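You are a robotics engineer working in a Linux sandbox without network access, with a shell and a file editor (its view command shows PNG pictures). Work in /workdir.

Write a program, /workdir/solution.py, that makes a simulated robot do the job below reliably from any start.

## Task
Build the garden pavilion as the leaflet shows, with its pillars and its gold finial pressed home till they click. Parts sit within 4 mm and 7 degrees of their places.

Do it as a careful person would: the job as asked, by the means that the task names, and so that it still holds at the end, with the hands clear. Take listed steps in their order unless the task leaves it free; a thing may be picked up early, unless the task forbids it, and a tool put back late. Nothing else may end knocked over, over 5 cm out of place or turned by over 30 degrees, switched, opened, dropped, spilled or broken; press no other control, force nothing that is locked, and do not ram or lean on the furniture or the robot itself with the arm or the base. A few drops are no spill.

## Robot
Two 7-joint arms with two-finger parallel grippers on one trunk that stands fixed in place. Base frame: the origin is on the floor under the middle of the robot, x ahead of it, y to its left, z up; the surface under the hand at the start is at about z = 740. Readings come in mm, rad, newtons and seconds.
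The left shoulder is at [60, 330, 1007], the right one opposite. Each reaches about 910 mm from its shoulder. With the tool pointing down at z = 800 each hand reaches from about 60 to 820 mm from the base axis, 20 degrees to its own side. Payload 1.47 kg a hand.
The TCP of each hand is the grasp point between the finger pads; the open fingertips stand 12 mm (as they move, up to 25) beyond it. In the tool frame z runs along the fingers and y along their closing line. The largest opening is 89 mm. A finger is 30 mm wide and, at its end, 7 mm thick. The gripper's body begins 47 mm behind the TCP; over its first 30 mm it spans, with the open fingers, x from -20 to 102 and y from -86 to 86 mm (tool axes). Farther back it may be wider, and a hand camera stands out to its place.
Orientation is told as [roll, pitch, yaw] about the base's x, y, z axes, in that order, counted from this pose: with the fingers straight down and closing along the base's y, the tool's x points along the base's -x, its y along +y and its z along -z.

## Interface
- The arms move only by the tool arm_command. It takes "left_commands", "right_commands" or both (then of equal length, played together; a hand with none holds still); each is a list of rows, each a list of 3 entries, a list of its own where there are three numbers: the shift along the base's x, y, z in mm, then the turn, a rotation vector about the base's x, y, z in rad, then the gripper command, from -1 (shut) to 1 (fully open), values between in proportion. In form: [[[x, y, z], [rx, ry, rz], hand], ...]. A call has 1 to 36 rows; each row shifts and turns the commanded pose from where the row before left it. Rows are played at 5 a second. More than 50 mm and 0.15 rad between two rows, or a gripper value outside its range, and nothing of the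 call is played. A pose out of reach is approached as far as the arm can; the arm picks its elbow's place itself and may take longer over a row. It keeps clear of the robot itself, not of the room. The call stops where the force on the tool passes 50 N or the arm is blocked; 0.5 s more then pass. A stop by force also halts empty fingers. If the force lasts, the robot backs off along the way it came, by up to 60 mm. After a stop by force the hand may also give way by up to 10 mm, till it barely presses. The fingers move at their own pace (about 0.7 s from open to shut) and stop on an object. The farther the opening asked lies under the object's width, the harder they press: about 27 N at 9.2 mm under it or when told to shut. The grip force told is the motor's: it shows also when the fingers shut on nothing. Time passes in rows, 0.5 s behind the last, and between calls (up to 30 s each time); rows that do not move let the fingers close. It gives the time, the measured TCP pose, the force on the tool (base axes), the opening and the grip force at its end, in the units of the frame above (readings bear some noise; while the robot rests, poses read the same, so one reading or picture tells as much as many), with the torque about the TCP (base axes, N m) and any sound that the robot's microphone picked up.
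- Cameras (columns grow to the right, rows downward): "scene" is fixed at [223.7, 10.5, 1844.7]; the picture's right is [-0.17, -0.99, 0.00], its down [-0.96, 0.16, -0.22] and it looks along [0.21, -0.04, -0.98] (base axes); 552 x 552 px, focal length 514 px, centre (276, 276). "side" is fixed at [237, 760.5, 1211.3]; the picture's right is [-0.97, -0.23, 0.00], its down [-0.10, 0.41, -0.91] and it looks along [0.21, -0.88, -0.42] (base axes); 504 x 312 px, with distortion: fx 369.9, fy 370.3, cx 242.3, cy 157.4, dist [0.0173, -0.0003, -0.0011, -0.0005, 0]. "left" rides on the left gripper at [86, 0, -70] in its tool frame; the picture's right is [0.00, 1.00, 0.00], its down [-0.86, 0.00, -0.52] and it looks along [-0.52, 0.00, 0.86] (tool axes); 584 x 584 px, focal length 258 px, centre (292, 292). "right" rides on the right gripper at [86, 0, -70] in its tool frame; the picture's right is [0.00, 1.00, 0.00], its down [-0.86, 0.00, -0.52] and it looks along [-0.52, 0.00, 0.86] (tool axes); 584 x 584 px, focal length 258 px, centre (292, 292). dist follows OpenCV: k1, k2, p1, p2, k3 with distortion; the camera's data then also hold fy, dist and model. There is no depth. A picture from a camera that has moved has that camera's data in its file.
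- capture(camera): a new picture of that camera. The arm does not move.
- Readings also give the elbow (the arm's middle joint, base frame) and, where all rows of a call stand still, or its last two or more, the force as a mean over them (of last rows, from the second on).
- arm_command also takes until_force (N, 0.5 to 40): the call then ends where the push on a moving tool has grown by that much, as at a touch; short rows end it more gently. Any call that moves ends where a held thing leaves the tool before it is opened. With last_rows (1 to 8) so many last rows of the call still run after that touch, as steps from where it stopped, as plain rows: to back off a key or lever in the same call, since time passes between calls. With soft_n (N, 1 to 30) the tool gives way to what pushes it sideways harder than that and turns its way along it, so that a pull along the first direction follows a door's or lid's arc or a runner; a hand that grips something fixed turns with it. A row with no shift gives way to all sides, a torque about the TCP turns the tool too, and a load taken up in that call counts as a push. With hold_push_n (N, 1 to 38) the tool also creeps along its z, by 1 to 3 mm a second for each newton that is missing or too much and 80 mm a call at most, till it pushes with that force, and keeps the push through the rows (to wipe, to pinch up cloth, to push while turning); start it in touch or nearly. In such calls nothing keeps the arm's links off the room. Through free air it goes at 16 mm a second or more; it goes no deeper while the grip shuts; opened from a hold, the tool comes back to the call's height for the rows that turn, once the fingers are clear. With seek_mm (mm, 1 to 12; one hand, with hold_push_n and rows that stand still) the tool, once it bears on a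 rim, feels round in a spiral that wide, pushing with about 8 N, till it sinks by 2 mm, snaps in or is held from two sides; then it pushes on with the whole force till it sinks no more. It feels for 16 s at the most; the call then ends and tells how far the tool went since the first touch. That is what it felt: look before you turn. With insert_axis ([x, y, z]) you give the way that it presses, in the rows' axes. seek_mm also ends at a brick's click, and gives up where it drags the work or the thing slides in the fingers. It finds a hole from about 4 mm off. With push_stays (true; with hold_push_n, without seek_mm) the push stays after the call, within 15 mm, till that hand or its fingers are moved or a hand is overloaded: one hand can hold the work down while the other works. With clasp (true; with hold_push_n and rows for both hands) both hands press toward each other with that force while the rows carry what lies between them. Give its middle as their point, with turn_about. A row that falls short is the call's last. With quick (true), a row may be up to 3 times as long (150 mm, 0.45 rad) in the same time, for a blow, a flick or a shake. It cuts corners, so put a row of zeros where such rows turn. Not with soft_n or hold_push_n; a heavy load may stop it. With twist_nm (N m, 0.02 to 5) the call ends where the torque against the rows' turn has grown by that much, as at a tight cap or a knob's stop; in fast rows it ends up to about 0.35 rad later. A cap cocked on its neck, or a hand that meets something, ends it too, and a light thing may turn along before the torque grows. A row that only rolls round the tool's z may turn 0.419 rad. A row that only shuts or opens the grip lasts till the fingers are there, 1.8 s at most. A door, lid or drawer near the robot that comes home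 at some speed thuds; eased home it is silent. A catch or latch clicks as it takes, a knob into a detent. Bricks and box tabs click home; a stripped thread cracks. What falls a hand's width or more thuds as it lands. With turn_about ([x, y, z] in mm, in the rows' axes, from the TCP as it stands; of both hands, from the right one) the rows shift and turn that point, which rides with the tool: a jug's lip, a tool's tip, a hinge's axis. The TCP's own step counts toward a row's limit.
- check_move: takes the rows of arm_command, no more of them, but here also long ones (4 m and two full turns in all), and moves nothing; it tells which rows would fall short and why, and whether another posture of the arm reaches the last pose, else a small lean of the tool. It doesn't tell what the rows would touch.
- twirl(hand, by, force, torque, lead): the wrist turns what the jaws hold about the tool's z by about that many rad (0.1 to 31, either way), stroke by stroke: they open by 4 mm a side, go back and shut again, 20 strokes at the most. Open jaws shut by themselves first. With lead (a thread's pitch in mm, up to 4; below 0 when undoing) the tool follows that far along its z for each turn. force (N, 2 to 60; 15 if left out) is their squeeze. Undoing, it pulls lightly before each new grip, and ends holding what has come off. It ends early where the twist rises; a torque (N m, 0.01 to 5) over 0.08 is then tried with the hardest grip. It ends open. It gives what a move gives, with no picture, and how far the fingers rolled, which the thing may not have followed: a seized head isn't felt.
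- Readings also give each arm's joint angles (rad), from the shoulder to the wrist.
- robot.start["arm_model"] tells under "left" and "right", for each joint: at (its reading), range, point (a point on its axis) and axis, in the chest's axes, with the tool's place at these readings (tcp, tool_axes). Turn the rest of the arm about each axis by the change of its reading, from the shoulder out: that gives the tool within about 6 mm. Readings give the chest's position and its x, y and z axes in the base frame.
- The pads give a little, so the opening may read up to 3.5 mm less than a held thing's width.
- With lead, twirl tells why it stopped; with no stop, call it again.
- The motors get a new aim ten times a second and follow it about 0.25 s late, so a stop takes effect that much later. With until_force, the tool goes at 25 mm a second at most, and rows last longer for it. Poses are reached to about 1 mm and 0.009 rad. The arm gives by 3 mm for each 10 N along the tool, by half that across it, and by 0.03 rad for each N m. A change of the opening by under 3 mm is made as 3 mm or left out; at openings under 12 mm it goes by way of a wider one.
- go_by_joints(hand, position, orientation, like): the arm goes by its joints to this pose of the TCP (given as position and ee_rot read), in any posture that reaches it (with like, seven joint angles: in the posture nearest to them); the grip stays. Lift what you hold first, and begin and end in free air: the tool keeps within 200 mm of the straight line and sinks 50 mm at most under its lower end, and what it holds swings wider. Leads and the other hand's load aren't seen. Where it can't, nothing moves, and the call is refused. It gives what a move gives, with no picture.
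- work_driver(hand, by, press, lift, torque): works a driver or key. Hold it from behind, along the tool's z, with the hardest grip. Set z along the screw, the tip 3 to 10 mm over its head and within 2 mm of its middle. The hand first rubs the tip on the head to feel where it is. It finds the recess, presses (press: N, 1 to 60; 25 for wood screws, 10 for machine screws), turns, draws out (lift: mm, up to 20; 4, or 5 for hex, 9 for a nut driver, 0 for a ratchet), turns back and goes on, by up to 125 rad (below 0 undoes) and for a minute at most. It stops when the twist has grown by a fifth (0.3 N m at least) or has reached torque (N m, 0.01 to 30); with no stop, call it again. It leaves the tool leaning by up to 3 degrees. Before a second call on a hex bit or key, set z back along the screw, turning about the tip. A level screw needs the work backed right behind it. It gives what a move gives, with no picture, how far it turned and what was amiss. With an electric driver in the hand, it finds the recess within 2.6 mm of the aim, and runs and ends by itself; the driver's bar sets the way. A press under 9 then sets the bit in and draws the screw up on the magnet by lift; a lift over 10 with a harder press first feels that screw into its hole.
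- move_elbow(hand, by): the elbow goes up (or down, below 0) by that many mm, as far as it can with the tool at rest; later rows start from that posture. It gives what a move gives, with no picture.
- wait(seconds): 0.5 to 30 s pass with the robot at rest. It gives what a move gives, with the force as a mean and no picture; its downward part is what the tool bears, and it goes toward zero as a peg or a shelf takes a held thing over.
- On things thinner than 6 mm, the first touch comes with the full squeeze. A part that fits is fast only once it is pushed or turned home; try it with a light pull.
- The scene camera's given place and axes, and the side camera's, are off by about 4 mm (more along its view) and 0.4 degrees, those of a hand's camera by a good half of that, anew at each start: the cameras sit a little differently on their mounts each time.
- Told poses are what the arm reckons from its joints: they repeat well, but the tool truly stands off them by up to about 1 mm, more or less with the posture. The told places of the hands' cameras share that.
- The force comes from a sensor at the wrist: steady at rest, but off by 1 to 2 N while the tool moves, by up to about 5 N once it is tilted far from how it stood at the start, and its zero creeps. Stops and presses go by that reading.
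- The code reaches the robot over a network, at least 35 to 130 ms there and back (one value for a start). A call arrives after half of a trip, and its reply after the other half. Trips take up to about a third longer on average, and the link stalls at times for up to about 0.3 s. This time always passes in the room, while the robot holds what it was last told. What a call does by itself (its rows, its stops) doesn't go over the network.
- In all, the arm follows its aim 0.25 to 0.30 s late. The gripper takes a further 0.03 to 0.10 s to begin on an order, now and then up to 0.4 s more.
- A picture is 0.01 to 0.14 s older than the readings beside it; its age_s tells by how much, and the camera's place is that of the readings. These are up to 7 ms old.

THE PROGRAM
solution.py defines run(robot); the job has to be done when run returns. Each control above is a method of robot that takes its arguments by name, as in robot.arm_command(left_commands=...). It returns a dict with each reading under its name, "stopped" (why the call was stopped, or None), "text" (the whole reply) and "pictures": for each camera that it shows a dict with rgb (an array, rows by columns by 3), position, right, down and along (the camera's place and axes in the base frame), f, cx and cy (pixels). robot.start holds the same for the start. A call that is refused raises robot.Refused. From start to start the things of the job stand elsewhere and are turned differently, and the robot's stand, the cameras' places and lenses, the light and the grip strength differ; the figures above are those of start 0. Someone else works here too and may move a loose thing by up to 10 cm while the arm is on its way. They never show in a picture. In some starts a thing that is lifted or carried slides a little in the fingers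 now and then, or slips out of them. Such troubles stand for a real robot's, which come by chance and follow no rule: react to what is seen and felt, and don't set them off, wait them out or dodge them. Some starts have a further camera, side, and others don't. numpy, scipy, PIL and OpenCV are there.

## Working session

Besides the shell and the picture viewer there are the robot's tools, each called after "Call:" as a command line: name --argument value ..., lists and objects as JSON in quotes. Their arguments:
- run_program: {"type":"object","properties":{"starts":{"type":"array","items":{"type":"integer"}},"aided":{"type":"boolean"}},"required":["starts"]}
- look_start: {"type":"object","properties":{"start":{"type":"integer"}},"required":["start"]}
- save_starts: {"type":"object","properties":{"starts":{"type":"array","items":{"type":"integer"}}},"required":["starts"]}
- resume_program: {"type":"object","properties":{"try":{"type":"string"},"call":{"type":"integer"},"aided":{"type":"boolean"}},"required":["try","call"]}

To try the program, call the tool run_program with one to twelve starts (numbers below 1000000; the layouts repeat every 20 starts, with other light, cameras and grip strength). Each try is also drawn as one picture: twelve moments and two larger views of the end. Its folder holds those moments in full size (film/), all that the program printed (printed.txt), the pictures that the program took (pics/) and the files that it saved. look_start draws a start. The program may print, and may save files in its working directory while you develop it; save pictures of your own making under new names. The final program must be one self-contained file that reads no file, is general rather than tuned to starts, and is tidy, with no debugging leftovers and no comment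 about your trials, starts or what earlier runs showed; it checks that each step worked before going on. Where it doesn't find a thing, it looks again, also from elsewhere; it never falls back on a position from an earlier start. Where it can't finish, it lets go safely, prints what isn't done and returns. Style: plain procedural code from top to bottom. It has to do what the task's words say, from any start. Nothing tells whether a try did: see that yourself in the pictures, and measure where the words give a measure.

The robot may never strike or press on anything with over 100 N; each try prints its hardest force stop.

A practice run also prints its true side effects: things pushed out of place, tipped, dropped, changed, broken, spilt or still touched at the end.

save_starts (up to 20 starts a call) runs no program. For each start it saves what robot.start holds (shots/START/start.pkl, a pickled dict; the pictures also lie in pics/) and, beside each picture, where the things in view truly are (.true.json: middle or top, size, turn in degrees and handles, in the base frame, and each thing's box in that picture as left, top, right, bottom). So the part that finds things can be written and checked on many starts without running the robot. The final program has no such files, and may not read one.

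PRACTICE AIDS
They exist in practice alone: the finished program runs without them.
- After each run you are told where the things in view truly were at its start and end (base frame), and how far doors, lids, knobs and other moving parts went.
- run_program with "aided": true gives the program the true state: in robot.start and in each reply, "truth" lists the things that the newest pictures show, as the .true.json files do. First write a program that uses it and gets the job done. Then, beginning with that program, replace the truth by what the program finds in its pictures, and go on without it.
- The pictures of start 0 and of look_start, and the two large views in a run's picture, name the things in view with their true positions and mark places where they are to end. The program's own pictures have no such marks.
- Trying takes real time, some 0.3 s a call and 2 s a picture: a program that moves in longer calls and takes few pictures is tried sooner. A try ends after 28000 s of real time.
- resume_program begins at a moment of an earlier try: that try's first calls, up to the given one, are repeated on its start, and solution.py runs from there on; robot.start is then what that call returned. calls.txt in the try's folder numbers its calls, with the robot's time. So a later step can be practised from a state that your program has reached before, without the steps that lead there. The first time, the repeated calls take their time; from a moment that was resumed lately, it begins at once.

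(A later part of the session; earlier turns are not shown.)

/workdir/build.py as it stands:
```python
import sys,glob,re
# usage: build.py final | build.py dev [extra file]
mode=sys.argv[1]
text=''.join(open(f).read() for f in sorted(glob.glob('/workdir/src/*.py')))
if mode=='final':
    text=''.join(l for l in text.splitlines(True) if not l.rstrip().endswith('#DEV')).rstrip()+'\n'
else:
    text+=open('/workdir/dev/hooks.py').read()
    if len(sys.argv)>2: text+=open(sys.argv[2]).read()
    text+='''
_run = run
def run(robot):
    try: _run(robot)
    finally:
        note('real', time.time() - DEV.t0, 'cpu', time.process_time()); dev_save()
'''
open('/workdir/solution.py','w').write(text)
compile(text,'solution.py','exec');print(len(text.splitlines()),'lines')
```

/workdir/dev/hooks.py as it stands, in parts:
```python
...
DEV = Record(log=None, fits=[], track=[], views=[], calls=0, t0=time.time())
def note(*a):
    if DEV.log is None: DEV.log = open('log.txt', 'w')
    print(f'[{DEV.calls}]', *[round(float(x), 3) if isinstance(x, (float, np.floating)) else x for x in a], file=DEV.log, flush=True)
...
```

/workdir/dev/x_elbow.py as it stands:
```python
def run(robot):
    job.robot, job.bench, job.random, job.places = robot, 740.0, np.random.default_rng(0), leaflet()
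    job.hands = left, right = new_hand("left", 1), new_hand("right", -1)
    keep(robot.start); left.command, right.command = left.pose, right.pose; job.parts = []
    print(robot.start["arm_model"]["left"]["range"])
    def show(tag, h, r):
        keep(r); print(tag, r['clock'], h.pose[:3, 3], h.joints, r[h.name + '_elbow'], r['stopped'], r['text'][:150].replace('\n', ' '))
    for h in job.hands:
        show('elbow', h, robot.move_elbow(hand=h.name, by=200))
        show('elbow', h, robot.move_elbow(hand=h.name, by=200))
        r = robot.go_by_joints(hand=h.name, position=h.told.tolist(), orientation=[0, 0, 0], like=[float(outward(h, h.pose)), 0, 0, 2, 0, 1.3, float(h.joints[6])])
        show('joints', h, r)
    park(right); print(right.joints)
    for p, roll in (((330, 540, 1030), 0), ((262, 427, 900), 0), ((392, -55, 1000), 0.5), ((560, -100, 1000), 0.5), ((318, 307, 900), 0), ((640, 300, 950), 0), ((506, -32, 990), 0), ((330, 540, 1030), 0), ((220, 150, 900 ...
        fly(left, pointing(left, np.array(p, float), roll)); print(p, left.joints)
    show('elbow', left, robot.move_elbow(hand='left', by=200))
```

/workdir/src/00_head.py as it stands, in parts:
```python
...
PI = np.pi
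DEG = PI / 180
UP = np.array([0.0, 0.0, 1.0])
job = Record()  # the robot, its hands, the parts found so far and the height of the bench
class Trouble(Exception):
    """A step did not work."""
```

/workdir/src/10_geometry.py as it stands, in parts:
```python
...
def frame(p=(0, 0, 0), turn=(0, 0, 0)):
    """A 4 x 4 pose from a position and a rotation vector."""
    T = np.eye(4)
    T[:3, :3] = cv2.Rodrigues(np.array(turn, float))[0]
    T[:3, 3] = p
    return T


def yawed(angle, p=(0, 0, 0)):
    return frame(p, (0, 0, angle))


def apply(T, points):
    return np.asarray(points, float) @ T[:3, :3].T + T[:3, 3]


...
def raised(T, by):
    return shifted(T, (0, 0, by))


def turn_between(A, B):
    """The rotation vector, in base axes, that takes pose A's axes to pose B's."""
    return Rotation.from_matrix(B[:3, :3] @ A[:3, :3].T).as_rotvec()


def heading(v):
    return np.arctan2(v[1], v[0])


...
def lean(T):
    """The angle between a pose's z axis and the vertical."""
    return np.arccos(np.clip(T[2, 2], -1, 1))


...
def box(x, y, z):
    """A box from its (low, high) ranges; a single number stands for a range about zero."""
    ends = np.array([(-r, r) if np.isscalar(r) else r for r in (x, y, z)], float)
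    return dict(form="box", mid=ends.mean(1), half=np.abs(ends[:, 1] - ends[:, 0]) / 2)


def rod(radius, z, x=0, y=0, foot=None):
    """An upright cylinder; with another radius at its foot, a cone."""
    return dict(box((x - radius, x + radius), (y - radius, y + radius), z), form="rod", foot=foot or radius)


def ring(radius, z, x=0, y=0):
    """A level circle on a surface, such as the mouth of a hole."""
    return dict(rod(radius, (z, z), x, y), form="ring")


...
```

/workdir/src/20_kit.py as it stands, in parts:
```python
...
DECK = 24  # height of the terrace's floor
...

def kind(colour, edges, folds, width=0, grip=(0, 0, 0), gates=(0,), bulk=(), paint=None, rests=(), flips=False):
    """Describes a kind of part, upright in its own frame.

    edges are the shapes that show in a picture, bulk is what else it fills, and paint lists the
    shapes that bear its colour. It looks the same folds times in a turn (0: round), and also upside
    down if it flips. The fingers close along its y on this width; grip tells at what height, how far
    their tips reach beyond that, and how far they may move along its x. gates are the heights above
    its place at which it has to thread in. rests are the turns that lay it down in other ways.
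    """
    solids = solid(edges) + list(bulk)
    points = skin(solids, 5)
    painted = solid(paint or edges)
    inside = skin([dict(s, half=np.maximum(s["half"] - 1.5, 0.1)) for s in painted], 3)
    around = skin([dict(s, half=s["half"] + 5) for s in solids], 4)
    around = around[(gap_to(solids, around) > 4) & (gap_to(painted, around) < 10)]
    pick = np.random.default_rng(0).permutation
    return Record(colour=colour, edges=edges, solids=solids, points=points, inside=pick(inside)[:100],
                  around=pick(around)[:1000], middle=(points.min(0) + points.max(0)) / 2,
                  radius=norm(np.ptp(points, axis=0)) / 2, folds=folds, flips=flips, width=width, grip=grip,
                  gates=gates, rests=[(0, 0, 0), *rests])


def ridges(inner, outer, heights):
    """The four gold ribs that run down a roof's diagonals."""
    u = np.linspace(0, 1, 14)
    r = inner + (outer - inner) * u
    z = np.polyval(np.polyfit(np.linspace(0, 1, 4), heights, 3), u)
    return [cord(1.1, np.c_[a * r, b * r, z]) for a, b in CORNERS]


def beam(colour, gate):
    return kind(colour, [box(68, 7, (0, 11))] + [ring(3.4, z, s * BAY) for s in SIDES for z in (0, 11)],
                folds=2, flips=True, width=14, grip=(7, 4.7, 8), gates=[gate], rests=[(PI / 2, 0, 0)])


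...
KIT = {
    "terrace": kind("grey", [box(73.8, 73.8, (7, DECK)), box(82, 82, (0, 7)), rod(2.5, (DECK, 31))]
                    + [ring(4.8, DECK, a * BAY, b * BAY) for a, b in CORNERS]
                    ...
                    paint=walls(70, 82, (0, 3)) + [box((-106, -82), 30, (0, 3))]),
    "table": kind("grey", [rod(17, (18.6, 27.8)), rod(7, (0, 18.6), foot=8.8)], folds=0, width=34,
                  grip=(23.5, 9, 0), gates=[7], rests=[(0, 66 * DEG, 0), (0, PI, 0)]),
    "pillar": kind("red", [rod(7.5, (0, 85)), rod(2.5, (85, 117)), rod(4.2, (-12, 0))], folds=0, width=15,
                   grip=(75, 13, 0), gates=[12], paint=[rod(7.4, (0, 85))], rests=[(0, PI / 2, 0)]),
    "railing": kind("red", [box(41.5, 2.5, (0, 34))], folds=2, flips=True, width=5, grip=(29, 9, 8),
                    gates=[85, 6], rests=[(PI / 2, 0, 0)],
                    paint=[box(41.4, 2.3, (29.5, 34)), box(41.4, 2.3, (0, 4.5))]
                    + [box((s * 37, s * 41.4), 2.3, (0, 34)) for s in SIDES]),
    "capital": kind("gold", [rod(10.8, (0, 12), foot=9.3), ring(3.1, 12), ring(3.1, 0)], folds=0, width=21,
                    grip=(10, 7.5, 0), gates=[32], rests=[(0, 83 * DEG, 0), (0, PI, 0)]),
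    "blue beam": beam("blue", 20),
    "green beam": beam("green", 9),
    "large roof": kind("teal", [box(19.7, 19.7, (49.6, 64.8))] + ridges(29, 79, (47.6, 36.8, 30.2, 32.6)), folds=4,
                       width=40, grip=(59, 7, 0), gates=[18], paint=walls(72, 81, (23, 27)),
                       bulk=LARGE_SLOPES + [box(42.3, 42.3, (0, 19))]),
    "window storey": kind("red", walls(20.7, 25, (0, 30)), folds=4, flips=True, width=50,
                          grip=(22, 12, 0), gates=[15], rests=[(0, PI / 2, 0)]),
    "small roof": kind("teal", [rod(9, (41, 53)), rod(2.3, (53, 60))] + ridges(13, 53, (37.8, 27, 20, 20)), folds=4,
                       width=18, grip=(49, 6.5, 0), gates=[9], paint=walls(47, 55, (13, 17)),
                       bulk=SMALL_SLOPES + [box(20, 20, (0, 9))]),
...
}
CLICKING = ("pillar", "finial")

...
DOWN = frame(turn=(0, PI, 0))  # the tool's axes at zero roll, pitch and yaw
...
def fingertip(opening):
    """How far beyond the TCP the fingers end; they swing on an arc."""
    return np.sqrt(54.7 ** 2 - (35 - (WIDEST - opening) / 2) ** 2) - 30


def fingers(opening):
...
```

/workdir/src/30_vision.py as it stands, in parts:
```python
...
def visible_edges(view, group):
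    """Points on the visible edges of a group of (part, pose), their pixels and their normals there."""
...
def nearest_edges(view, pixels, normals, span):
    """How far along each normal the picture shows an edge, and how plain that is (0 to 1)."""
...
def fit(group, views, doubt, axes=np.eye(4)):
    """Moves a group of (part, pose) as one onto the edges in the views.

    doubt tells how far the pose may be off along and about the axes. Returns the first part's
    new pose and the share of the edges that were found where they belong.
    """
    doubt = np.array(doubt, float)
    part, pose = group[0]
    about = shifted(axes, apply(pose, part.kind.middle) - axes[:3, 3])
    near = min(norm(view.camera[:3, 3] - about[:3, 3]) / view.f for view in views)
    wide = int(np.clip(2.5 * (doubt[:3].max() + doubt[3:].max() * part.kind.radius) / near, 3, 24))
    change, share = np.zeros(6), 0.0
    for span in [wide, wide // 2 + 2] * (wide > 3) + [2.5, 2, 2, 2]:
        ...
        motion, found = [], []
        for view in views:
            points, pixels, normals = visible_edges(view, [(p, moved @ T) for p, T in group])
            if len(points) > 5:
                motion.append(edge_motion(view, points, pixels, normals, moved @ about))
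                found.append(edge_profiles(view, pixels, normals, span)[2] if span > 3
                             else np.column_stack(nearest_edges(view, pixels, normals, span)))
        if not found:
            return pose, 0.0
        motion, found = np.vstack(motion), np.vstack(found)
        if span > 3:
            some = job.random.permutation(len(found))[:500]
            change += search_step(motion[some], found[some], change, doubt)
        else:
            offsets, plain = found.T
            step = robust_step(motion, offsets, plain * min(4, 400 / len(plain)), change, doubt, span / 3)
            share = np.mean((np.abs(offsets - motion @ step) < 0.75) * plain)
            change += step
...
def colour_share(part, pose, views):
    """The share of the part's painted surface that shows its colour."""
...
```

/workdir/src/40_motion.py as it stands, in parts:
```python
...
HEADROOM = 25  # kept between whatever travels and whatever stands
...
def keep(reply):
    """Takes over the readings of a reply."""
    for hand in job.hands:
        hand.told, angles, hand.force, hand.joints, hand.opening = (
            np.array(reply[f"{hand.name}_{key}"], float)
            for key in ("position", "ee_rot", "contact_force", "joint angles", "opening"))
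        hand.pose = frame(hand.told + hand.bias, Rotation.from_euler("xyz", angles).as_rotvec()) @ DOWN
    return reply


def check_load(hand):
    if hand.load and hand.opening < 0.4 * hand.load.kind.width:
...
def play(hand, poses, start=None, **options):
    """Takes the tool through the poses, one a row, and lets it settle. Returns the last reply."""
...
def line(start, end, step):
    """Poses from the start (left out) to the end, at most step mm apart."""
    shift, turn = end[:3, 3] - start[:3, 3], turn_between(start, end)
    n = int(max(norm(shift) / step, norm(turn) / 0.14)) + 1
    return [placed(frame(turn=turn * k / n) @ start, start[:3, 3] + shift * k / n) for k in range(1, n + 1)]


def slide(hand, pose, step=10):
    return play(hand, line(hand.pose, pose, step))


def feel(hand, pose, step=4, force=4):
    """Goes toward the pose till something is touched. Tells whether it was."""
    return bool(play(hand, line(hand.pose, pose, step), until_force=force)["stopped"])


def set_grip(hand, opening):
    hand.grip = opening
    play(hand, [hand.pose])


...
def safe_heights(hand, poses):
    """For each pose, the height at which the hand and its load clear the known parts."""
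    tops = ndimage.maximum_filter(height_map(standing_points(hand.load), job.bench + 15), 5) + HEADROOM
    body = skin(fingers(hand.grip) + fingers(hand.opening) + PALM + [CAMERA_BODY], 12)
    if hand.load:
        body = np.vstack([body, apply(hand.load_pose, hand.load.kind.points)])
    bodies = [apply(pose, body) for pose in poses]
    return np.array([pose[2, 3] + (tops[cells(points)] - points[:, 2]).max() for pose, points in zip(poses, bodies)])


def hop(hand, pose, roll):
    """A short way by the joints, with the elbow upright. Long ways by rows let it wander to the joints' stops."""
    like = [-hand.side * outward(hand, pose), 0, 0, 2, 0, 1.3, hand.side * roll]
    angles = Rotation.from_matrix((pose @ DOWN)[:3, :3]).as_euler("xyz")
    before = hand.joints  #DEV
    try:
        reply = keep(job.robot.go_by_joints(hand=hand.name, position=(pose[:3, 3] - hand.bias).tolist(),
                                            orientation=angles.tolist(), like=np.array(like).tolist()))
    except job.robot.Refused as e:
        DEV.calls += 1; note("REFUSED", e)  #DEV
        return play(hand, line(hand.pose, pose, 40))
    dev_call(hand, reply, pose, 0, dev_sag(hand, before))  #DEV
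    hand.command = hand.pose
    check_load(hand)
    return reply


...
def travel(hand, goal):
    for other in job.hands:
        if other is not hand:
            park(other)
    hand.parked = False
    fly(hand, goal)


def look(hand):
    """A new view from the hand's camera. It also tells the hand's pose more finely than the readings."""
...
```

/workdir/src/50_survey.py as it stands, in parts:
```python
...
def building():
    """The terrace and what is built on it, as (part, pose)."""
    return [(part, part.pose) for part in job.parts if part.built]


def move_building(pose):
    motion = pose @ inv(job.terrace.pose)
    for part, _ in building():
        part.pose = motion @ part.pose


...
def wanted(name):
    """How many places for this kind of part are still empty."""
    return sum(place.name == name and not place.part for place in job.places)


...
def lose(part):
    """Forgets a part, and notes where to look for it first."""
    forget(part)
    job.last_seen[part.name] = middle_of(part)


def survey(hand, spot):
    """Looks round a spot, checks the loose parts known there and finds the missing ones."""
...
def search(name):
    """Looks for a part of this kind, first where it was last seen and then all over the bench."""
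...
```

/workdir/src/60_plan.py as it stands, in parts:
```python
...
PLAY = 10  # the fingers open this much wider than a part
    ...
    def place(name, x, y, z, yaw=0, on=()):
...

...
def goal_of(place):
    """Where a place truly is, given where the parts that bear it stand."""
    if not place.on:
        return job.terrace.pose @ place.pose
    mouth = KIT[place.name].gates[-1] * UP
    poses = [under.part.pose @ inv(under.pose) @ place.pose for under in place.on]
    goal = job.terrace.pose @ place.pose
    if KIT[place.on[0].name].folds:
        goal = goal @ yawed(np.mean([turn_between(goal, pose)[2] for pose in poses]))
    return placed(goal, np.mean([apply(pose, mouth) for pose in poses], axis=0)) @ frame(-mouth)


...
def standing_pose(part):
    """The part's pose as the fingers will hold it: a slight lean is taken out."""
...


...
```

View /workdir/pics/a.png

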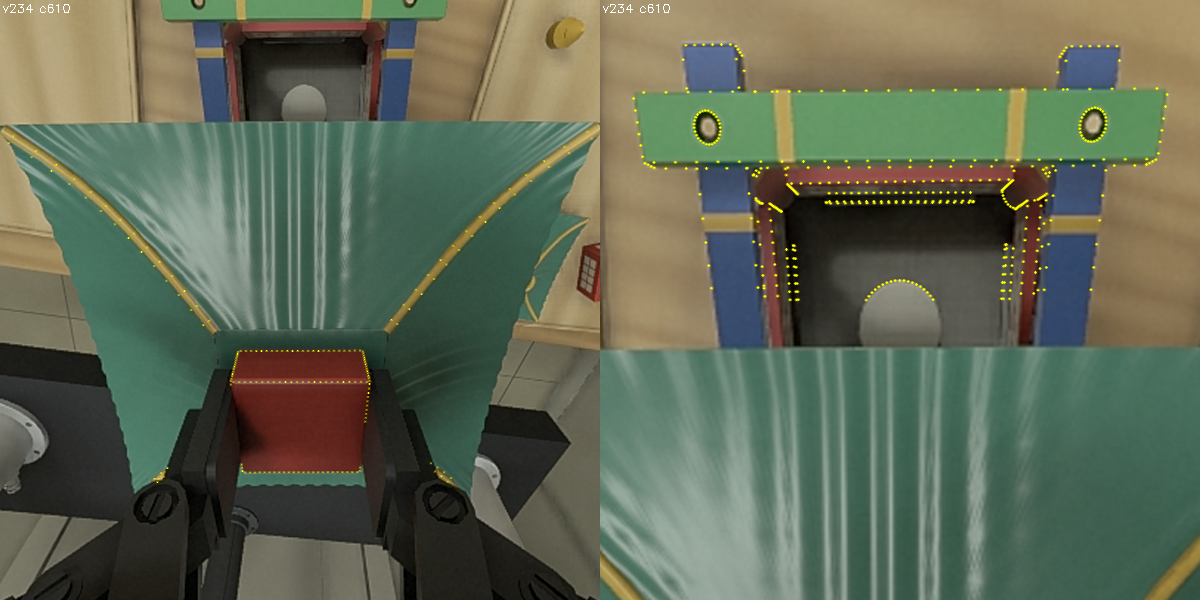

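```bash
cd /workdir && cat > dev/ed.py <<'E'
import glob
def sub(f,a,b):
    f=glob.glob(f'/workdir/src/{f}*.py')[0];s=open(f).read(); assert s.count(a)>=1,(f,a); open(f,'w').write(s.replace(a,b))
def fn(f,name,text):
    """replace top-level def name"""
    import re
    f=glob.glob(f'/workdir/src/{f}*.py')[0];s=open(f).read();a=s.index(f'\ndef {name}(')+1
    m=re.search(r'\n\n\n(?=\S|\Z)',s[a:]);b=a+m.end() if m else len(s)
    open(f,'w').write(s[:a]+(text.strip('\n')+'\n\n\n' if text else '')+s[b:])
E
python3 - <<'E'
from dev.ed import *
sub('20','[rod(16.9, (18.6, 27.8))' if False else 'rod(17, (18.6, 27.8)), rod(7, (0, 18.6), foot=8.8)','rod(16.8, (18.9, 27.8)), rod(7, (0, 18.9), foot=8.85)')
sub('20','''[rod(7.5, (0, 85)), rod(2.5, (85, 117)), rod(4.2, (-12, 0))], folds=0, width=15,
                   grip=(75, 13, 0), gates=[12],''','''[rod(7.42, (0, 85.2)), rod(2.7, (85.2, 115.5)), rod(1.8, (115.5, 118.4), foot=2.7),
                           rod(4.1, (-11.8, 0))], folds=0, width=15, grip=(75, 13, 0), gates=[(12, 0.6, 0.6)],
                  ''')
sub('20','box(41.5, 2.5, (0, 34))','box(41.4, 2.45, (0.3, 33.9))')
sub('20','gates=[85, 6]','gates=[(85, 0.9, 9), (6, 9, 0.4)]')
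sub('20','''[rod(10.8, (0, 12), foot=9.3), ring(3.1, 12), ring(3.1, 0)], folds=0, width=21,
                    grip=(10, 7.5, 0), gates=[32], rests=[(0, 83 * DEG, 0), (0, PI, 0)])''','''[rod(11, (3, 12)), rod(8.5, (0, 3)), ring(3.05, 12), ring(3.05, 0)], folds=0, width=21,
                    grip=(10, 7.5, 0), gates=[(33, 0.7, 0.7)], rests=[(0, PI / 2, 0), (0, PI, 0)])''')
sub('20','box(68, 7, (0, 11))','box(67.7, 6.92, (-0.2, 11))')
sub('20','gates=[gate]','gates=[(gate, 0.8, 0.8)]')
sub('20','grip=(23.5, 9, 0), gates=[7]','grip=(23.5, 9, 0), gates=[(7, 0.7, 0.7)]')
sub('20','gates=[18]','gates=[(18, 0.7, 0.7)]');sub('20','gates=[15]','gates=[(15, 0.7, 0.7)]');sub('20','gates=[9]','gates=[(9, 0.7, 0.7)]');sub('20','gates=[7]','gates=[(7, 0.6, 0.6)]')
sub('20','gates=(0,)','gates=()')
sub('20','beam("blue", 20)','beam("blue", 21)');sub('20','beam("green", 9)','beam("green", 10)')
sub('20','box(19.7, 19.7, (49.6, 64.8))] + ridges(29, 79, (47.6, 36.8, 30.2, 32.6))','box(19.75, 19.75, (50.4, 64.7))] + ridges(29, 79, (47.9, 36.9, 30.1, 33.5))')
sub('20','box(73.8, 73.8, (7, DECK)), box(82, 82, (0, 7))','box(73.9, 73.9, (7.4, DECK)), box(81.85, 81.85, (0, 7.4))')
sub('20','''gates are the heights above
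    its place at which it has to thread in. rests are the turns that lay it down in other ways.''','''gates are the heights above
    its place at which it has to thread in, each with the play along and across the fingers. rests are
    the turns that lay it down in other ways.''')
sub('60','.gates[-1] * UP','.gates[-1][0] * UP')
sub('30','            return pose, 0.0\n','            return pose, np.nan\n')
sub('30','that were found where they belong.','that were found where they belong (nan if none is in sight).')
fn('30','seen_at','''
def seen_at(part, pose, view, weight=(1, 1)):
    """The share of a part's edges that the view shows at this pose, weighted for upright and level ones."""
    _, pixels, normals = visible_edges(view, [(part, pose)])
    if len(pixels) < 12:
        return np.nan
    offsets, plain = nearest_edges(view, pixels, normals, 2)
    return np.average((np.abs(offsets) < 0.9) * plain, weights=normals ** 2 @ weight)
''')
sub('40','''    return reply


def check_load''','''    job.clicked |= any(sound in str(reply.get("heard")) for sound in ("snap", "click"))
    return reply


def check_load''')
sub('40','except job.robot.Refused as e:\n        DEV.calls += 1; note("REFUSED", e)','except job.robot.Refused:\n        DEV.calls += 1; note("REFUSED", __import__("sys").exc_info()[1])')
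E
cat > src/70_handle.py <<'E'
# ---------------------------------------------------------------- taking and putting


def overhead(pose):
    """The pose with the same axes from which the camera looks straight at where the fingers would be."""
    return pose @ frame((-78, 0, -60))


def pick_up(hand, part, hold):
    """Measures the part afresh, grips it and lifts it clear."""
    kind, views = part.kind, []
    set_grip(hand, kind.width + PLAY)
    for vantage, doubt in ((overhead, (2, 2, 0.7, 0.01, 0.01, 0.02)), (np.copy, (0.5, 0.5, 1, 0.01, 0.01, 0.01))):
        travel(hand, vantage(standing_pose(part) @ hold))
        views.append(look(hand))
        pose, _ = fit([(part, part.pose)], views, doubt)
        share, colour = seen_at(part, pose, views[-1]), colour_share(part, pose, views[-1:])
        note("pick look", part.name, share, colour, pose[:3, 3], pose[:3, 3] - part.pose[:3, 3], lean(pose) / DEG)  #DEV
        if share < 0.5 or colour < 0.4:
            lose(part)
            raise Trouble(f"the {part.name} is no longer where it was")
        part.pose = pose
    grasp = standing_pose(part) @ hold
    if feel(hand, raised(grasp, hand.pose[2, 3] - grasp[2, 3] - 12)) or feel(hand, grasp):
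        if hand.pose[2, 3] > grasp[2, 3] + 1.5:
            raise Trouble(f"the fingers met something on their way to the {part.name}")
    set_grip(hand, 0)
    if abs(hand.opening - kind.width) > 2.5:
        set_grip(hand, max(kind.width, hand.opening) + PLAY)
        raise Trouble(f"the fingers did not get hold of the {part.name}")
    held = inv(hand.pose) @ standing_pose(part)
    hand.load, hand.load_pose, hand.gripped_pose = part, held, held
    measure_load(hand, look(hand))  #DEV
    slide(hand, raised(hand.pose, 16), 4)


def measure_load(hand, view):
    """Finds how the load sits in the fingers. If it slides, the picture's level edges show it."""
    group = [(hand.load, view.tool @ hand.gripped_pose)]
    pose = fit(group, [view], (0.3, 1, 0.3, 0.012, 0.006, 0.02), view.tool)[0]
    slid = fit([(hand.load, pose)], [view], (2, 0.3, 4, 0.005, 0.06, 0.005), view.tool)[0]
    share, slid_share = (seen_at(hand.load, T, view, (0.15, 1)) for T in (pose, slid))
    d = lambda T: np.r_[apply(inv(view.tool) @ T, hand.load.kind.middle) - apply(hand.gripped_pose, hand.load.kind.middle), turn_between(hand.gripped_pose, inv(view.tool) @ T) / DEG]  #DEV
    note("  load", share, d(pose), "wide", slid_share, d(slid), "SLID" * bool(slid_share > share + 0.3))  #DEV
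    if slid_share > share + 0.3:
        pose, share = slid, slid_share
        hand.gripped_pose = inv(view.tool) @ pose
    if share > 0.4:
        hand.load_pose = view.load_pose = inv(view.tool) @ pose


def sight(hand, place, views):
    """Adds a view, and measures the load, the building and the parts that bear the place, as far as they show."""
    view = look(hand)
    if hand.load:
        measure_load(hand, view)
    if len(visible_edges(view, building())[0]) < 150:
        return
    pose, share = fit(building(), [view], (2, 2, 1, 0.002, 0.002, 0.008))
    note("  building", share, pose[:3, 3] - job.terrace.pose[:3, 3], turn_between(job.terrace.pose, pose) * 1000, len(visible_edges(view, building())[0]))  #DEV
    if share < 0.45:
        raise Trouble("the pavilion is not where it was")
    motion = pose @ inv(job.terrace.pose)
    move_building(pose)
    for earlier in views:
        earlier.camera, earlier.tool = motion @ earlier.camera, motion @ earlier.tool
    views[1:] = [view]
    for under in place.on if hand.load else ():
        part = under.part
        before = part.pose  #DEV
        part.pose, share = fit([(part, part.pose)], views, (0.3, 0.3, 0.05, 0.002, 0.002, 0.004))
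        note("  under", part.name, share, part.pose[:3, 3] - before[:3, 3], (inv(job.terrace.pose) @ part.pose)[:3, 3], lean(part.pose) / DEG)  #DEV


def aim(hand, place, height):
    """The tool's pose that has the load so high above its place."""
    return raised(goal_of(place), height) @ inv(hand.load_pose) @ frame((*hand.nudge, 0))


def offset(hand, place):
    """How high the load is above its place, how far it is aside in the tool's axes, and how far turned."""
    load, goal = hand.pose @ hand.load_pose, aim(hand, place, 0) @ hand.load_pose
    shift = load[:3, 3] - goal[:3, 3]
    return shift[2], shift[:2] @ hand.pose[:2, :2], turn_between(load, goal)[2] * bool(hand.load.kind.folds)


def line_up(hand, place, gate, room, views):
    """Brings the load just above a gate. The arm only takes small corrections along with a longer step."""
    for _ in range(6):
        sight(hand, place, views)
        height, aside, turn = offset(hand, place)
        note(" line up", height - gate, aside, turn * 1000)  #DEV
        if np.hypot(norm(aside / np.minimum(room, 1.2)), turn / 0.02) < 0.6 and height < gate + 14:
            break
        if height < gate + 6:
            slide(hand, aim(hand, place, gate + 15))
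            height = gate + 15
        feel(hand, aim(hand, place, min(gate + 12, height - 3.5)), 2 if height < gate + 20 else 4)


def sink(hand, place, height, force):
    """Lowers the load straight down to a height above its place, or till it is held up. Returns its height."""
    start = raised(hand.pose, -1)
    end = raised(hand.pose, height - offset(hand, place)[0])
    play(hand, [start] + line(start, end, 1.3), until_force=force)
    note(" lowered", hand.nudge, force, *offset(hand, place)[:2], hand.force)  #DEV
    return offset(hand, place)[0]


def thread(hand, place, gate, room, stop, views):
    """Lowers the load through a gate. Where it catches, it is lifted and tried where the gap most likely is."""
    spots = np.stack(np.meshgrid(*[np.linspace(-4, 4, 41)] * 2, indexing="ij"), -1)
    odds, proven = np.exp(-norm(spots / (0.6, 0.4), axis=-1)), hand.nudge
    through = max(stop, 0) + 3.3
    for _ in range(12):
        likeliest = ndimage.gaussian_filter(odds, 3 * np.minimum(room, 1), mode="constant").argmax()
        hand.nudge = proven + spots.reshape(-1, 2)[likeliest]
        line_up(hand, place, gate, room, views)
        height = sink(hand, place, stop, 3)
        for force in (6, 10):
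            if through < height < gate - 5:
                height = sink(hand, place, stop, force)
        if height < -4.5:
            raise Trouble(f"nothing bears the {place.name}")
        if height < through:
            return
        sight(hand, place, views)
        tried = hand.nudge - proven + offset(hand, place)[1]
        odds *= 1 - 0.85 * np.exp(-norm((spots - tried) / room, axis=-1) ** 3)
        slide(hand, raised(hand.pose, max(gate - height, 0) + 8), 4)
    raise Trouble(f"the {place.name} does not go into its place")


def press_home(hand):
    """Presses straight down, step by step, till a click is heard, then eases off."""
    start, relaxed = hand.pose, hand.command
    for _ in range(14):
        if job.clicked or hand.force[2] > 34 or start[2, 3] - hand.pose[2, 3] > 5:
            break
        if play(hand, [raised(start, hand.pose[2, 3] - start[2, 3] - 2)])["stopped"]:
            break
    note("pressed", job.clicked, hand.force, start[2, 3] - hand.pose[2, 3])  #DEV
    play(hand, line(hand.command, raised(relaxed, hand.pose[2, 3] - start[2, 3]), 6), hand.command)


def press_shoulder(hand, place):
    """Presses the part in the place home with the fingertips on its shoulder, where they cannot slide."""
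    opening, height = SHOULDERS[place.name]
    tips = apply(goal_of(place), height * UP)
    pose = yawed(heading(-hand.pose[:3, 0]), tips + fingertip(opening) * UP) @ DOWN
    slide(hand, raised(hand.pose, 45))
    slide(hand, raised(pose, 20))
    set_grip(hand, opening)
    if not feel(hand, raised(pose, -5), 1.3, 3):
        raise Trouble(f"the {place.name} is not in its place")
    press_home(hand)
    set_grip(hand, opening + PLAY)


def let_go(hand):
    part = hand.load
    part.pose, hand.load = hand.pose @ hand.load_pose, None
    set_grip(hand, part.kind.width + PLAY)


def put_in(hand, place):
    part, views, hand.nudge, job.clicked = hand.load, [], np.zeros(2), False
    gates = part.kind.gates
    hover = gates[0][0] + HEADROOM
    travel(hand, overhead(aim(hand, place, hover)))
    sight(hand, place, views)
    travel(hand, aim(hand, place, hover))
    for (gate, *room), stop in zip(gates, [next_gate[0] + 12 for next_gate in gates[1:]] + [-6]):
        thread(hand, place, gate, room, stop, views)
    if part.name in SHOULDERS and not dev_skip_press(part):  #DEV
      if part.name in SHOULDERS:
        press_home(hand)
    let_go(hand)
    if part.name in SHOULDERS and not job.clicked:
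        press_shoulder(hand, place)
    views = []
    slide(hand, raised(hand.pose, hover + 15))
    sight(hand, place, views)
    travel(hand, overhead(raised(hand.pose, -30)))
    sight(hand, place, views)
    goal = goal_of(place)
    part.pose, share = fit([(part, goal)], views, (1, 1, 1.5, 0.004, 0.004, 0.015))
    note("PLACED", part.name, share, (inv(job.terrace.pose) @ part.pose)[:3, 3], part.pose[:3, 3] - goal[:3, 3], turn_between(goal, part.pose) / DEG)  #DEV
    part.built, place.part = True, part


E
python3 - <<'E'
from dev.ed import *
sub('20','CLICKING = ("pillar", "finial")','SHOULDERS = {"pillar": (8.5, 85), "finial": (14.5, 14)}  # parts that click: the opening and height to press them at')
sub('80','    keep(robot.start)\n','    job.clicked = False\n    keep(robot.start)\n')
sub('80','''                if hand.load:
                    return
''','''                if hand.load:
                    return
            if "slipped" in str(trouble):  #DEV
                survey(way.hand, job.last_seen[part.name])  #DEV
''')
open('/workdir/dev/hooks.py','a').write('''def dev_skip_press(part): return part.name == 'pillar' and wanted('pillar') == 3
''')
E
python3 build.py dev
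```

```text
1334 lines
```

Call:
run_program --starts '[0,2,3,5,7,8,10,11]'

```text
start 0: the program crashed; ended at 1193 s after 686 calls; force stops 0; side effects: none; picture: runs/013_start0/film.png
truly, at the start (base frame, mm): stone terrace middle [526.0, -183.0, 755.0], turned -90.0 degrees; tiny round table middle [386.0, 6.0, 760.0], turned -91.0 degrees; gold capital middle [461.0, 303.0, 746.0], turned -139.0 degrees; gold capital middle [388.0, 164.0, 752.0], turned -91.0 degrees; gold capital middle [388.0, 112.0, 752.0], turned -91.0 degrees; gold capital middle [387.0, 60.0, 752.0], turned -91.0 degrees; lattice railing middle [507.0, 223.0, 763.0], turned -1.0 degrees; lattice railing middle [507.0, 185.0, 763.0], turned -1.0 degrees; lattice railing middle [506.0, 147.0, 763.0], turned -1.0 degrees; blue beam middle [505.0, 109.0, 751.0], turned -1.0 degrees; blue beam middle [504.0, 33.0, 751.0], turned -1.0 degrees; green beam middle [505.0, 71.0, 751.0], turned -1.0 degrees; green beam middle [503.0, -5.0, 751.0], turned -1.0 degrees; large roof middle [563.0, -491.0, 778.0], turned -91.0 degrees; window storey middle [434.0, -485.0, 761.0], turned -157.0 degrees; small roof middle [423.0, -369.0, 776.0], turned -91.0 degrees
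truly, at the end (base frame, mm): stone terrace middle [525.0, -182.0, 755.0], turned -91.0 degrees; tiny round table middle [537.0, -182.0, 778.0], turned -117.0 degrees; gold capital middle [587.0, -232.0, 855.0], turned 158.0 degrees; gold capital middle [588.0, -132.0, 855.0], turned -159.0 degrees; gold capital middle [487.0, -232.0, 855.0], turned -158.0 degrees; gold capital middle [488.0, -131.0, 855.0], turned -119.0 degrees; lattice railing middle [538.0, -232.0, 781.0], turned 0.0 degrees; lattice railing middle [539.0, -132.0, 781.0], turned 0.0 degrees; lattice railing middle [588.0, -182.0, 781.0], turned 89.0 degrees; blue beam middle [537.0, -232.0, 866.0], turned -1.0 degrees; blue beam middle [538.0, -131.0, 866.0], turned -1.0 degrees; green beam middle [487.0, -182.0, 877.0], turned 89.0 degrees; green beam middle [588.0, -183.0, 877.0], turned 90.0 degrees; large roof middle [538.0, -182.0, 896.0], turned -91.0 degrees; window storey middle [434.0, -485.0, 761.0], turned -157.0 degrees; small roof middle [423.0, -369.0, 776.0], turned -91.0 degrees
Traceback (most recent call last):
  File "solution.py", line 1332, in run
    try: _run(robot)
         ~~~~^^^^^^^
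  File "solution.py", line 1281, in run
    put_in(way.hand, place)
    ~~~~~~^^^^^^^^^^^^^^^^^
  File "solution.py", line 1237, in put_in
    part.pose, share = fit([(part, goal)], views, (1, 1, 1.5, 0.004, 0.004, 0.015))
                       ~~~^^^^^^^^^^^^^^^^^^^^^^^^^^^^^^^^^^^^^^^^^^^^^^^^^^^^^^^^^
  File "solution.py", line 442, in fit
    near = min(norm(view.camera[:3, 3] - about[:3, 3]) / view.f for view in views)
ValueError: min() iterable argument is empty

start 2: the simulator could not run this start; take another

start 3: the program ran to its end; ended at 881 s after 489 calls; force stops 0; side effects: none; picture: runs/013_start3/film.png
truly, at the start (base frame, mm): stone terrace middle [446.0, -22.0, 755.0], turned -173.0 degrees; tiny round table middle [301.0, 149.0, 760.0], turned -90.0 degrees; gold capital middle [301.0, 432.0, 746.0], turned -169.0 degrees; gold capital middle [301.0, 307.0, 752.0], turned -90.0 degrees; gold capital middle [301.0, 255.0, 752.0], turned -90.0 degrees; gold capital middle [301.0, 203.0, 752.0], turned -90.0 degrees; lattice railing middle [419.0, 367.0, 763.0], turned 0.0 degrees; lattice railing middle [419.0, 329.0, 763.0], turned 0.0 degrees; lattice railing middle [419.0, 291.0, 763.0], turned 0.0 degrees; blue beam middle [419.0, 253.0, 751.0], turned 0.0 degrees; blue beam middle [419.0, 177.0, 751.0], turned 0.0 degrees; green beam middle [419.0, 215.0, 751.0], turned 0.0 degrees; green beam middle [419.0, 139.0, 751.0], turned 0.0 degrees; large roof middle [506.0, -329.0, 778.0], turned -95.0 degrees; window storey middle [340.0, -398.0, 761.0], turned -54.0 degrees; small roof middle [331.0, -228.0, 776.0], turned -90.0 degrees
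truly, at the end (base frame, mm): stone terrace middle [446.0, -22.0, 755.0], turned -173.0 degrees; tiny round table middle [448.0, -34.0, 778.0], turned -87.0 degrees; gold capital middle [392.0, 9.0, 855.0], turned 106.0 degrees; gold capital middle [492.0, 21.0, 855.0], turned -103.0 degrees; gold capital middle [503.0, -78.0, 855.0], turned -109.0 degrees; gold capital middle [301.0, 202.0, 752.0], turned -90.0 degrees; lattice railing middle [398.0, -40.0, 781.0], turned -83.0 degrees; lattice railing middle [454.0, -83.0, 781.0], turned 7.0 degrees; lattice railing middle [498.0, -28.0, 781.0], turned -83.0 degrees; blue beam middle [419.0, 253.0, 751.0], turned 0.0 degrees; blue beam middle [419.0, 177.0, 751.0], turned 0.0 degrees; green beam middle [419.0, 215.0, 751.0], turned 0.0 degrees; green beam middle [419.0, 139.0, 751.0], turned 0.0 degrees; large roof middle [506.0, -329.0, 778.0], turned -95.0 degrees; window storey middle [340.0, -398.0, 761.0], turned -54.0 degrees; small roof middle [331.0, -228.0, 776.0], turned -90.0 degrees

start 5: the simulator could not run this start; take another

start 7: the simulator could not run this start; take another

start 8: the simulator could not run this start; take another

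start 10: the program ran to its end; ended at 763 s after 439 calls; force stops 0; side effects: pavilion railing is still touched; picture: runs/013_start10/film.png
truly, at the start (base frame, mm): stone terrace middle [369.0, -116.0, 755.0], turned -176.0 degrees; tiny round table middle [291.0, 43.0, 760.0], turned -89.0 degrees; gold capital middle [295.0, 270.0, 752.0], turned -104.0 degrees; gold capital middle [290.0, 201.0, 752.0], turned -89.0 degrees; gold capital middle [290.0, 149.0, 752.0], turned -89.0 degrees; gold capital middle [291.0, 97.0, 752.0], turned -89.0 degrees; lattice railing middle [407.0, 263.0, 763.0], turned 1.0 degrees; lattice railing middle [408.0, 225.0, 763.0], turned 1.0 degrees; lattice railing middle [408.0, 187.0, 763.0], turned 1.0 degrees; blue beam middle [408.0, 149.0, 751.0], turned 1.0 degrees; blue beam middle [409.0, 73.0, 751.0], turned 1.0 degrees; green beam middle [409.0, 111.0, 751.0], turned 1.0 degrees; green beam middle [409.0, 35.0, 751.0], turned 1.0 degrees; large roof middle [462.0, -460.0, 778.0], turned -88.0 degrees; window storey middle [310.0, -488.0, 761.0], turned -88.0 degrees; small roof middle [316.0, -345.0, 776.0], turned -88.0 degrees
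truly, at the end (base frame, mm): stone terrace middle [378.0, -116.0, 755.0], turned -171.0 degrees; tiny round table middle [380.0, -128.0, 778.0], turned -114.0 degrees; gold capital middle [295.0, 270.0, 752.0], turned -104.0 degrees; gold capital middle [290.0, 201.0, 752.0], turned -89.0 degrees; gold capital middle [290.0, 149.0, 752.0], turned -89.0 degrees; gold capital middle [291.0, 97.0, 752.0], turned -89.0 degrees; lattice railing middle [388.0, -176.0, 793.0], turned 8.0 degrees; lattice railing middle [408.0, 225.0, 763.0], turned 1.0 degrees; lattice railing middle [408.0, 187.0, 763.0], turned 1.0 degrees; blue beam middle [408.0, 149.0, 751.0], turned 1.0 degrees; blue beam middle [409.0, 73.0, 751.0], turned 1.0 degrees; green beam middle [409.0, 111.0, 751.0], turned 1.0 degrees; green beam middle [409.0, 35.0, 751.0], turned 1.0 degrees; large roof middle [462.0, -460.0, 778.0], turned -88.0 degrees; window storey middle [310.0, -488.0, 761.0], turned -88.0 degrees; small roof middle [316.0, -345.0, 776.0], turned -88.0 degrees

start 11: the program did not end by itself; ended at 178 s after 127 calls; force stops 0; side effects: none; picture: runs/013_start11/film.png
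truly, at the start (base frame, mm): stone terrace middle [474.0, -36.0, 755.0], turned 178.0 degrees; tiny round table middle [376.0, 156.0, 760.0], turned -91.0 degrees; gold capital middle [380.0, 366.0, 752.0], turned -91.0 degrees; gold capital middle [379.0, 314.0, 752.0], turned -91.0 degrees; gold capital middle [378.0, 262.0, 752.0], turned -91.0 degrees; gold capital middle [377.0, 210.0, 752.0], turned -91.0 degrees; lattice railing middle [498.0, 373.0, 763.0], turned -1.0 degrees; lattice railing middle [498.0, 335.0, 763.0], turned -1.0 degrees; lattice railing middle [497.0, 297.0, 763.0], turned -1.0 degrees; blue beam middle [496.0, 259.0, 751.0], turned -1.0 degrees; blue beam middle [495.0, 183.0, 751.0], turned -1.0 degrees; green beam middle [495.0, 221.0, 751.0], turned -1.0 degrees; green beam middle [494.0, 145.0, 751.0], turned -1.0 degrees; large roof middle [566.0, -357.0, 778.0], turned -86.0 degrees; window storey middle [406.0, -414.0, 761.0], turned -71.0 degrees; small roof middle [416.0, -247.0, 776.0], turned -86.0 degrees
truly, at the end (base frame, mm): stone terrace middle [474.0, -36.0, 755.0], turned 178.0 degrees; tiny round table middle [474.0, -49.0, 778.0], turned -106.0 degrees; gold capital middle [380.0, 366.0, 752.0], turned -91.0 degrees; gold capital middle [379.0, 314.0, 752.0], turned -91.0 degrees; gold capital middle [378.0, 262.0, 752.0], turned -91.0 degrees; gold capital middle [377.0, 210.0, 752.0], turned -91.0 degrees; lattice railing middle [498.0, 373.0, 763.0], turned -1.0 degrees; lattice railing middle [498.0, 335.0, 763.0], turned -1.0 degrees; lattice railing middle [497.0, 297.0, 763.0], turned -1.0 degrees; blue beam middle [496.0, 259.0, 751.0], turned -1.0 degrees; blue beam middle [495.0, 183.0, 751.0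], turned -1.0 degrees; green beam middle [495.0, 221.0, 751.0], turned -1.0 degrees; green beam middle [494.0, 145.0, 751.0], turned -1.0 degrees; large roof middle [566.0, -357.0, 778.0], turned -86.0 degrees; window storey middle [406.0, -414.0, 761.0], turned -71.0 degrees; small roof middle [416.0, -247.0, 776.0], turned -86.0 degrees
```

```bash
cd /workdir; free -m; cat /sys/fs/cgroup/memory.max /sys/fs/cgroup/memory.events 2>/dev/null; dmesg 2>/dev/null | tail -5; ls -d runs/013*; tail -3 runs/013_start11/printed.txt; ls runs/013_start11; ./lg 13.11 120 200 all | tail -5; cat > sm <<'E'
#!/bin/bash
# sm RUN.START : one line per part
/workdir/lg $1 ${2:-0} ${3:-99999} | grep -E "=====|lowered|TROUBLE|pressed|real|search|gone|REFUSED|SLID|PLACED|NOTE" | sed -E 's/^\[[0-9]+\] lowered (\[[^]]*\]) ([0-9]+) ([-0-9]+\.[0-9])[0-9]* .*/\1f\2 h\3/; s/\[-?0\. -?0\.\]//; s/f3 //; s/^\[[0-9]+\] pressed (\w+) \[[^ ]+ [^ ]+ ([^]]+)\].*/\1 \2N/; s/^\[[0-9]+\] PLACED [a-z ]+ ([0-9na.]+) \[[^]]*\] (\[[^]]*\]).*/OK \1 \2/; s/(===== [a-z ]+[0-9]\.[0-9])[0-9]* -?0\.0$/\1/' | cut -c1-170 | awk '/=====/{print ""} {printf "%s | ", $0}' | sed 's/===== //'; echo
E
chmod +x sm; for s in 0 3 10; do ./sm 13.$s; done
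```

```text
               total        used        free      shared  buff/cache   available
Mem:            3987         383        3299          13         538        3603
Swap:              0           0           0
runs/013_start0
runs/013_start10
runs/013_start11
runs/013_start2
runs/013_start3
runs/013_start5
runs/013_start7
runs/013_start8
calls.txt
film
film.png
log.txt
pics
printed.txt
solution.py
state
[123] ===== pillar left 0.041 -0.0
[124] . l 2 t 175.1 [420.2 6.9 878.8] err [0.1 -0.5 0.] [-0. 2. -1.] F [0.6 0. -0.2] w 25.1 
[125] . l 0 sag -0 side 3 t 176.9 [482.6 103.1 890.6] err [-0.7 -1.4 -0.5] [1. -1. -3.] F [0.7 0.2 0.] w 25.1 
[126] . l 0 sag -0 side 4 t 178.0 [546.7 201.2 903.7] err [0.4 -0.9 0.3] [0. 0. 3.] F [0.6 0.2 -0.2] w 25.1 
[127] pick look pillar 0.824 0.792 [615.61 166.37 756.87] [-0.13 0.33 0.09] 0.046

[60] table right 0.6 | h6.0 | [0.2 -0.2]h-0.0 | OK 0.976 [0.07 -0.43 -0.29] | 
[103] pillar right 0.3 | h1.4 | True 15.5N | OK 0.891 [-0.22 0.06 0.09] | 
[148] pillar right 1.843 8.0 | h10.5 | [-0.4 0.2]h0.7 | True 15.9N | OK 0.871 [-0.21 -0.01 0.06] | 
[208] pillar left 3.049 8.0 | h2.0 | True 15.3N | OK 0.839 [0. -0.1 -0.02] | 
[251] pillar left 0.0 | h1.5 | True 15.3N | OK 0.838 [-0.1 0.04 0.03] | 
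[287] railing right 1.1 | h17.7 | h-0.1 | OK 0.944 [0.16 0.5 -0.74] | 
[334] railing right 1.2 | h17.3 | h-0.1 | OK 0.918 [0.15 0.43 -1.05] | 
[381] railing right 4.1 | h17.3 | h-0.1 | OK 0.923 [0.61 0.16 -0.37] | 
[416] capital right 0.1 | h0.8 | OK 0.952 [0.19 0.19 0.23] | 
[450] capital right 0.1 | h0.6 | OK 0.911 [0.46 0.24 0.04] | 
[476] capital right 0.1 | h-0.6 | OK 0.974 [0.37 -0.06 0.06] | 
[510] capital right 5.722 15.0 | h0.1 | OK 0.906 [0.52 0.29 0.35] | 
[541] blue beam right 0.6 | h0.5 | OK 0.931 [0.18 0.62 0.09] | 
[570] blue beam right 0.6 | h0.3 | OK 0.961 [0.53 -0.4 0.01] | 
[597] green beam right 0.4 | h0.6 | OK 0.935 [0.43 -0.03 0.08] | 
[627] green beam right 0.4 | h0.0 | OK 0.943 [-0.02 -0.21 0.09] | 
[656] large roof right 0.0 | h-2.3 | [686] real 2300.119 cpu 208.857 | 

[62] table left 0.0 | h0.0 | OK 0.972 [0.04 -0.44 -0.32] | 
[88] pillar left 0.0 | h10.4 | [-0.4 0.]h1.0 | True 14.8N | OK 0.892 [0.04 -0.11 0.] | 
[127] pillar left 0.0 | h1.2 | True 16.5N | OK 0.8 [-0.03 -0.16 0.72] | 
[176] pillar left 0.0 | h1.3 | True 15.4N | OK 0.849 [-0.16 0.1 0.26] | 
[216] pillar left 0.0 | h1.2 | True 15.3N | OK 0.835 [0.11 0.07 0.5] | 
[254] railing left 0.3 | h16.9 | h5.3 | [0. -0.4]h0.5 | OK 0.775 [0. 0.28 -0.44] | 
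[309] railing left 0.2 | h17.0 | h-0.0 | OK 0.922 [0.21 -0.38 -0.39] | 
[339] railing left 0.1 | h17.1 | h0.8 | OK 0.76 [0.37 -0.03 -0.35] | 
[375] capital left 0.1 | [380] TROUBLE the capital is no longer where it was | 
[380] capital left 0.1 | h0.4 | OK 0.955 [0.41 -0.37 0.35] | 
[404] capital left 0.1 | [409] TROUBLE the capital is no longer where it was | 
[409] capital left 0.1 | [411] REFUSED it found no way there; nothing moved | h0.9 | OK 0.938 [0.27 -0.39 0.3] | [435] search capital [300.47 202.84 752.22] | 
[443] capital left 0.1 | [446] REFUSED it found no way there; nothing moved | [448] TROUBLE the capital is no longer where it was | 
[448] capital left 0.1 | [450] REFUSED it found no way there; nothing moved | h0.3 | OK 0.937 [0.12 0.26 -0.26] | [473] search capital [300.37 202.57 752.23] | 
[482] capital left 0.1 | [485] REFUSED it found no way there; nothing moved | [487] TROUBLE the capital is no longer where it was | [489] real 1951.004 cpu 194.945 | 

[63] table left 0.0 | [68] TROUBLE the table is no longer where it was | [68] search table [291.22 44.04 758.41] | 
[77] table left 0.4 | h0.0 | OK 0.946 [0.17 0.28 -0.37] | 
[100] pillar left 0.0 | h0.9 | True 15.6N | OK 0.824 [-0.17 0.12 -0.13] | 
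[145] pillar left 0.0 | h1.0 | True 14.8N | OK 0.859 [-0.19 0.04 0.11] | 
[187] pillar left 0.0 | h1.5 | True 14.6N | OK 0.779 [-0.12 -0.06 0.42] | 
[231] pillar left 0.0 | h0.9 | True 14.2N | OK 0.846 [-0.37 0.08 -0.21] | 
[269] railing left 0.3 | [287] load 0.364 [-0.04 -0.26 -0.02 -0.31 0.02 0.17] wide 0.839 [0.94 -0.08 9.16 -0.39 3.01 -0.04] SLID | h85.3 | [-0.8 0.]h84.8 | [1.2 0.]h50.5 | [1.2 0.]f6 h17.2 | [1.2 0.]h4.5 | [1.2 0.4]h8.8 | [1.2 -0.6]h4.5 | [1.2 -0.6]h4.4 | [1.2 -0.8]h3.8 | [1.2 -1.]h3.7 | [1.2 -1.2]h4.0 | [1.2 1.2]h9.3 | [1.2 1.2]h9.6 | [1.2 0.6]h8.3 | [1.2 0.6]h8.7 | [1.2 -1.4]h4.1 | [439] TROUBLE the railing does not go into its place | [439] real 1869.57 cpu 187.951 | 
```

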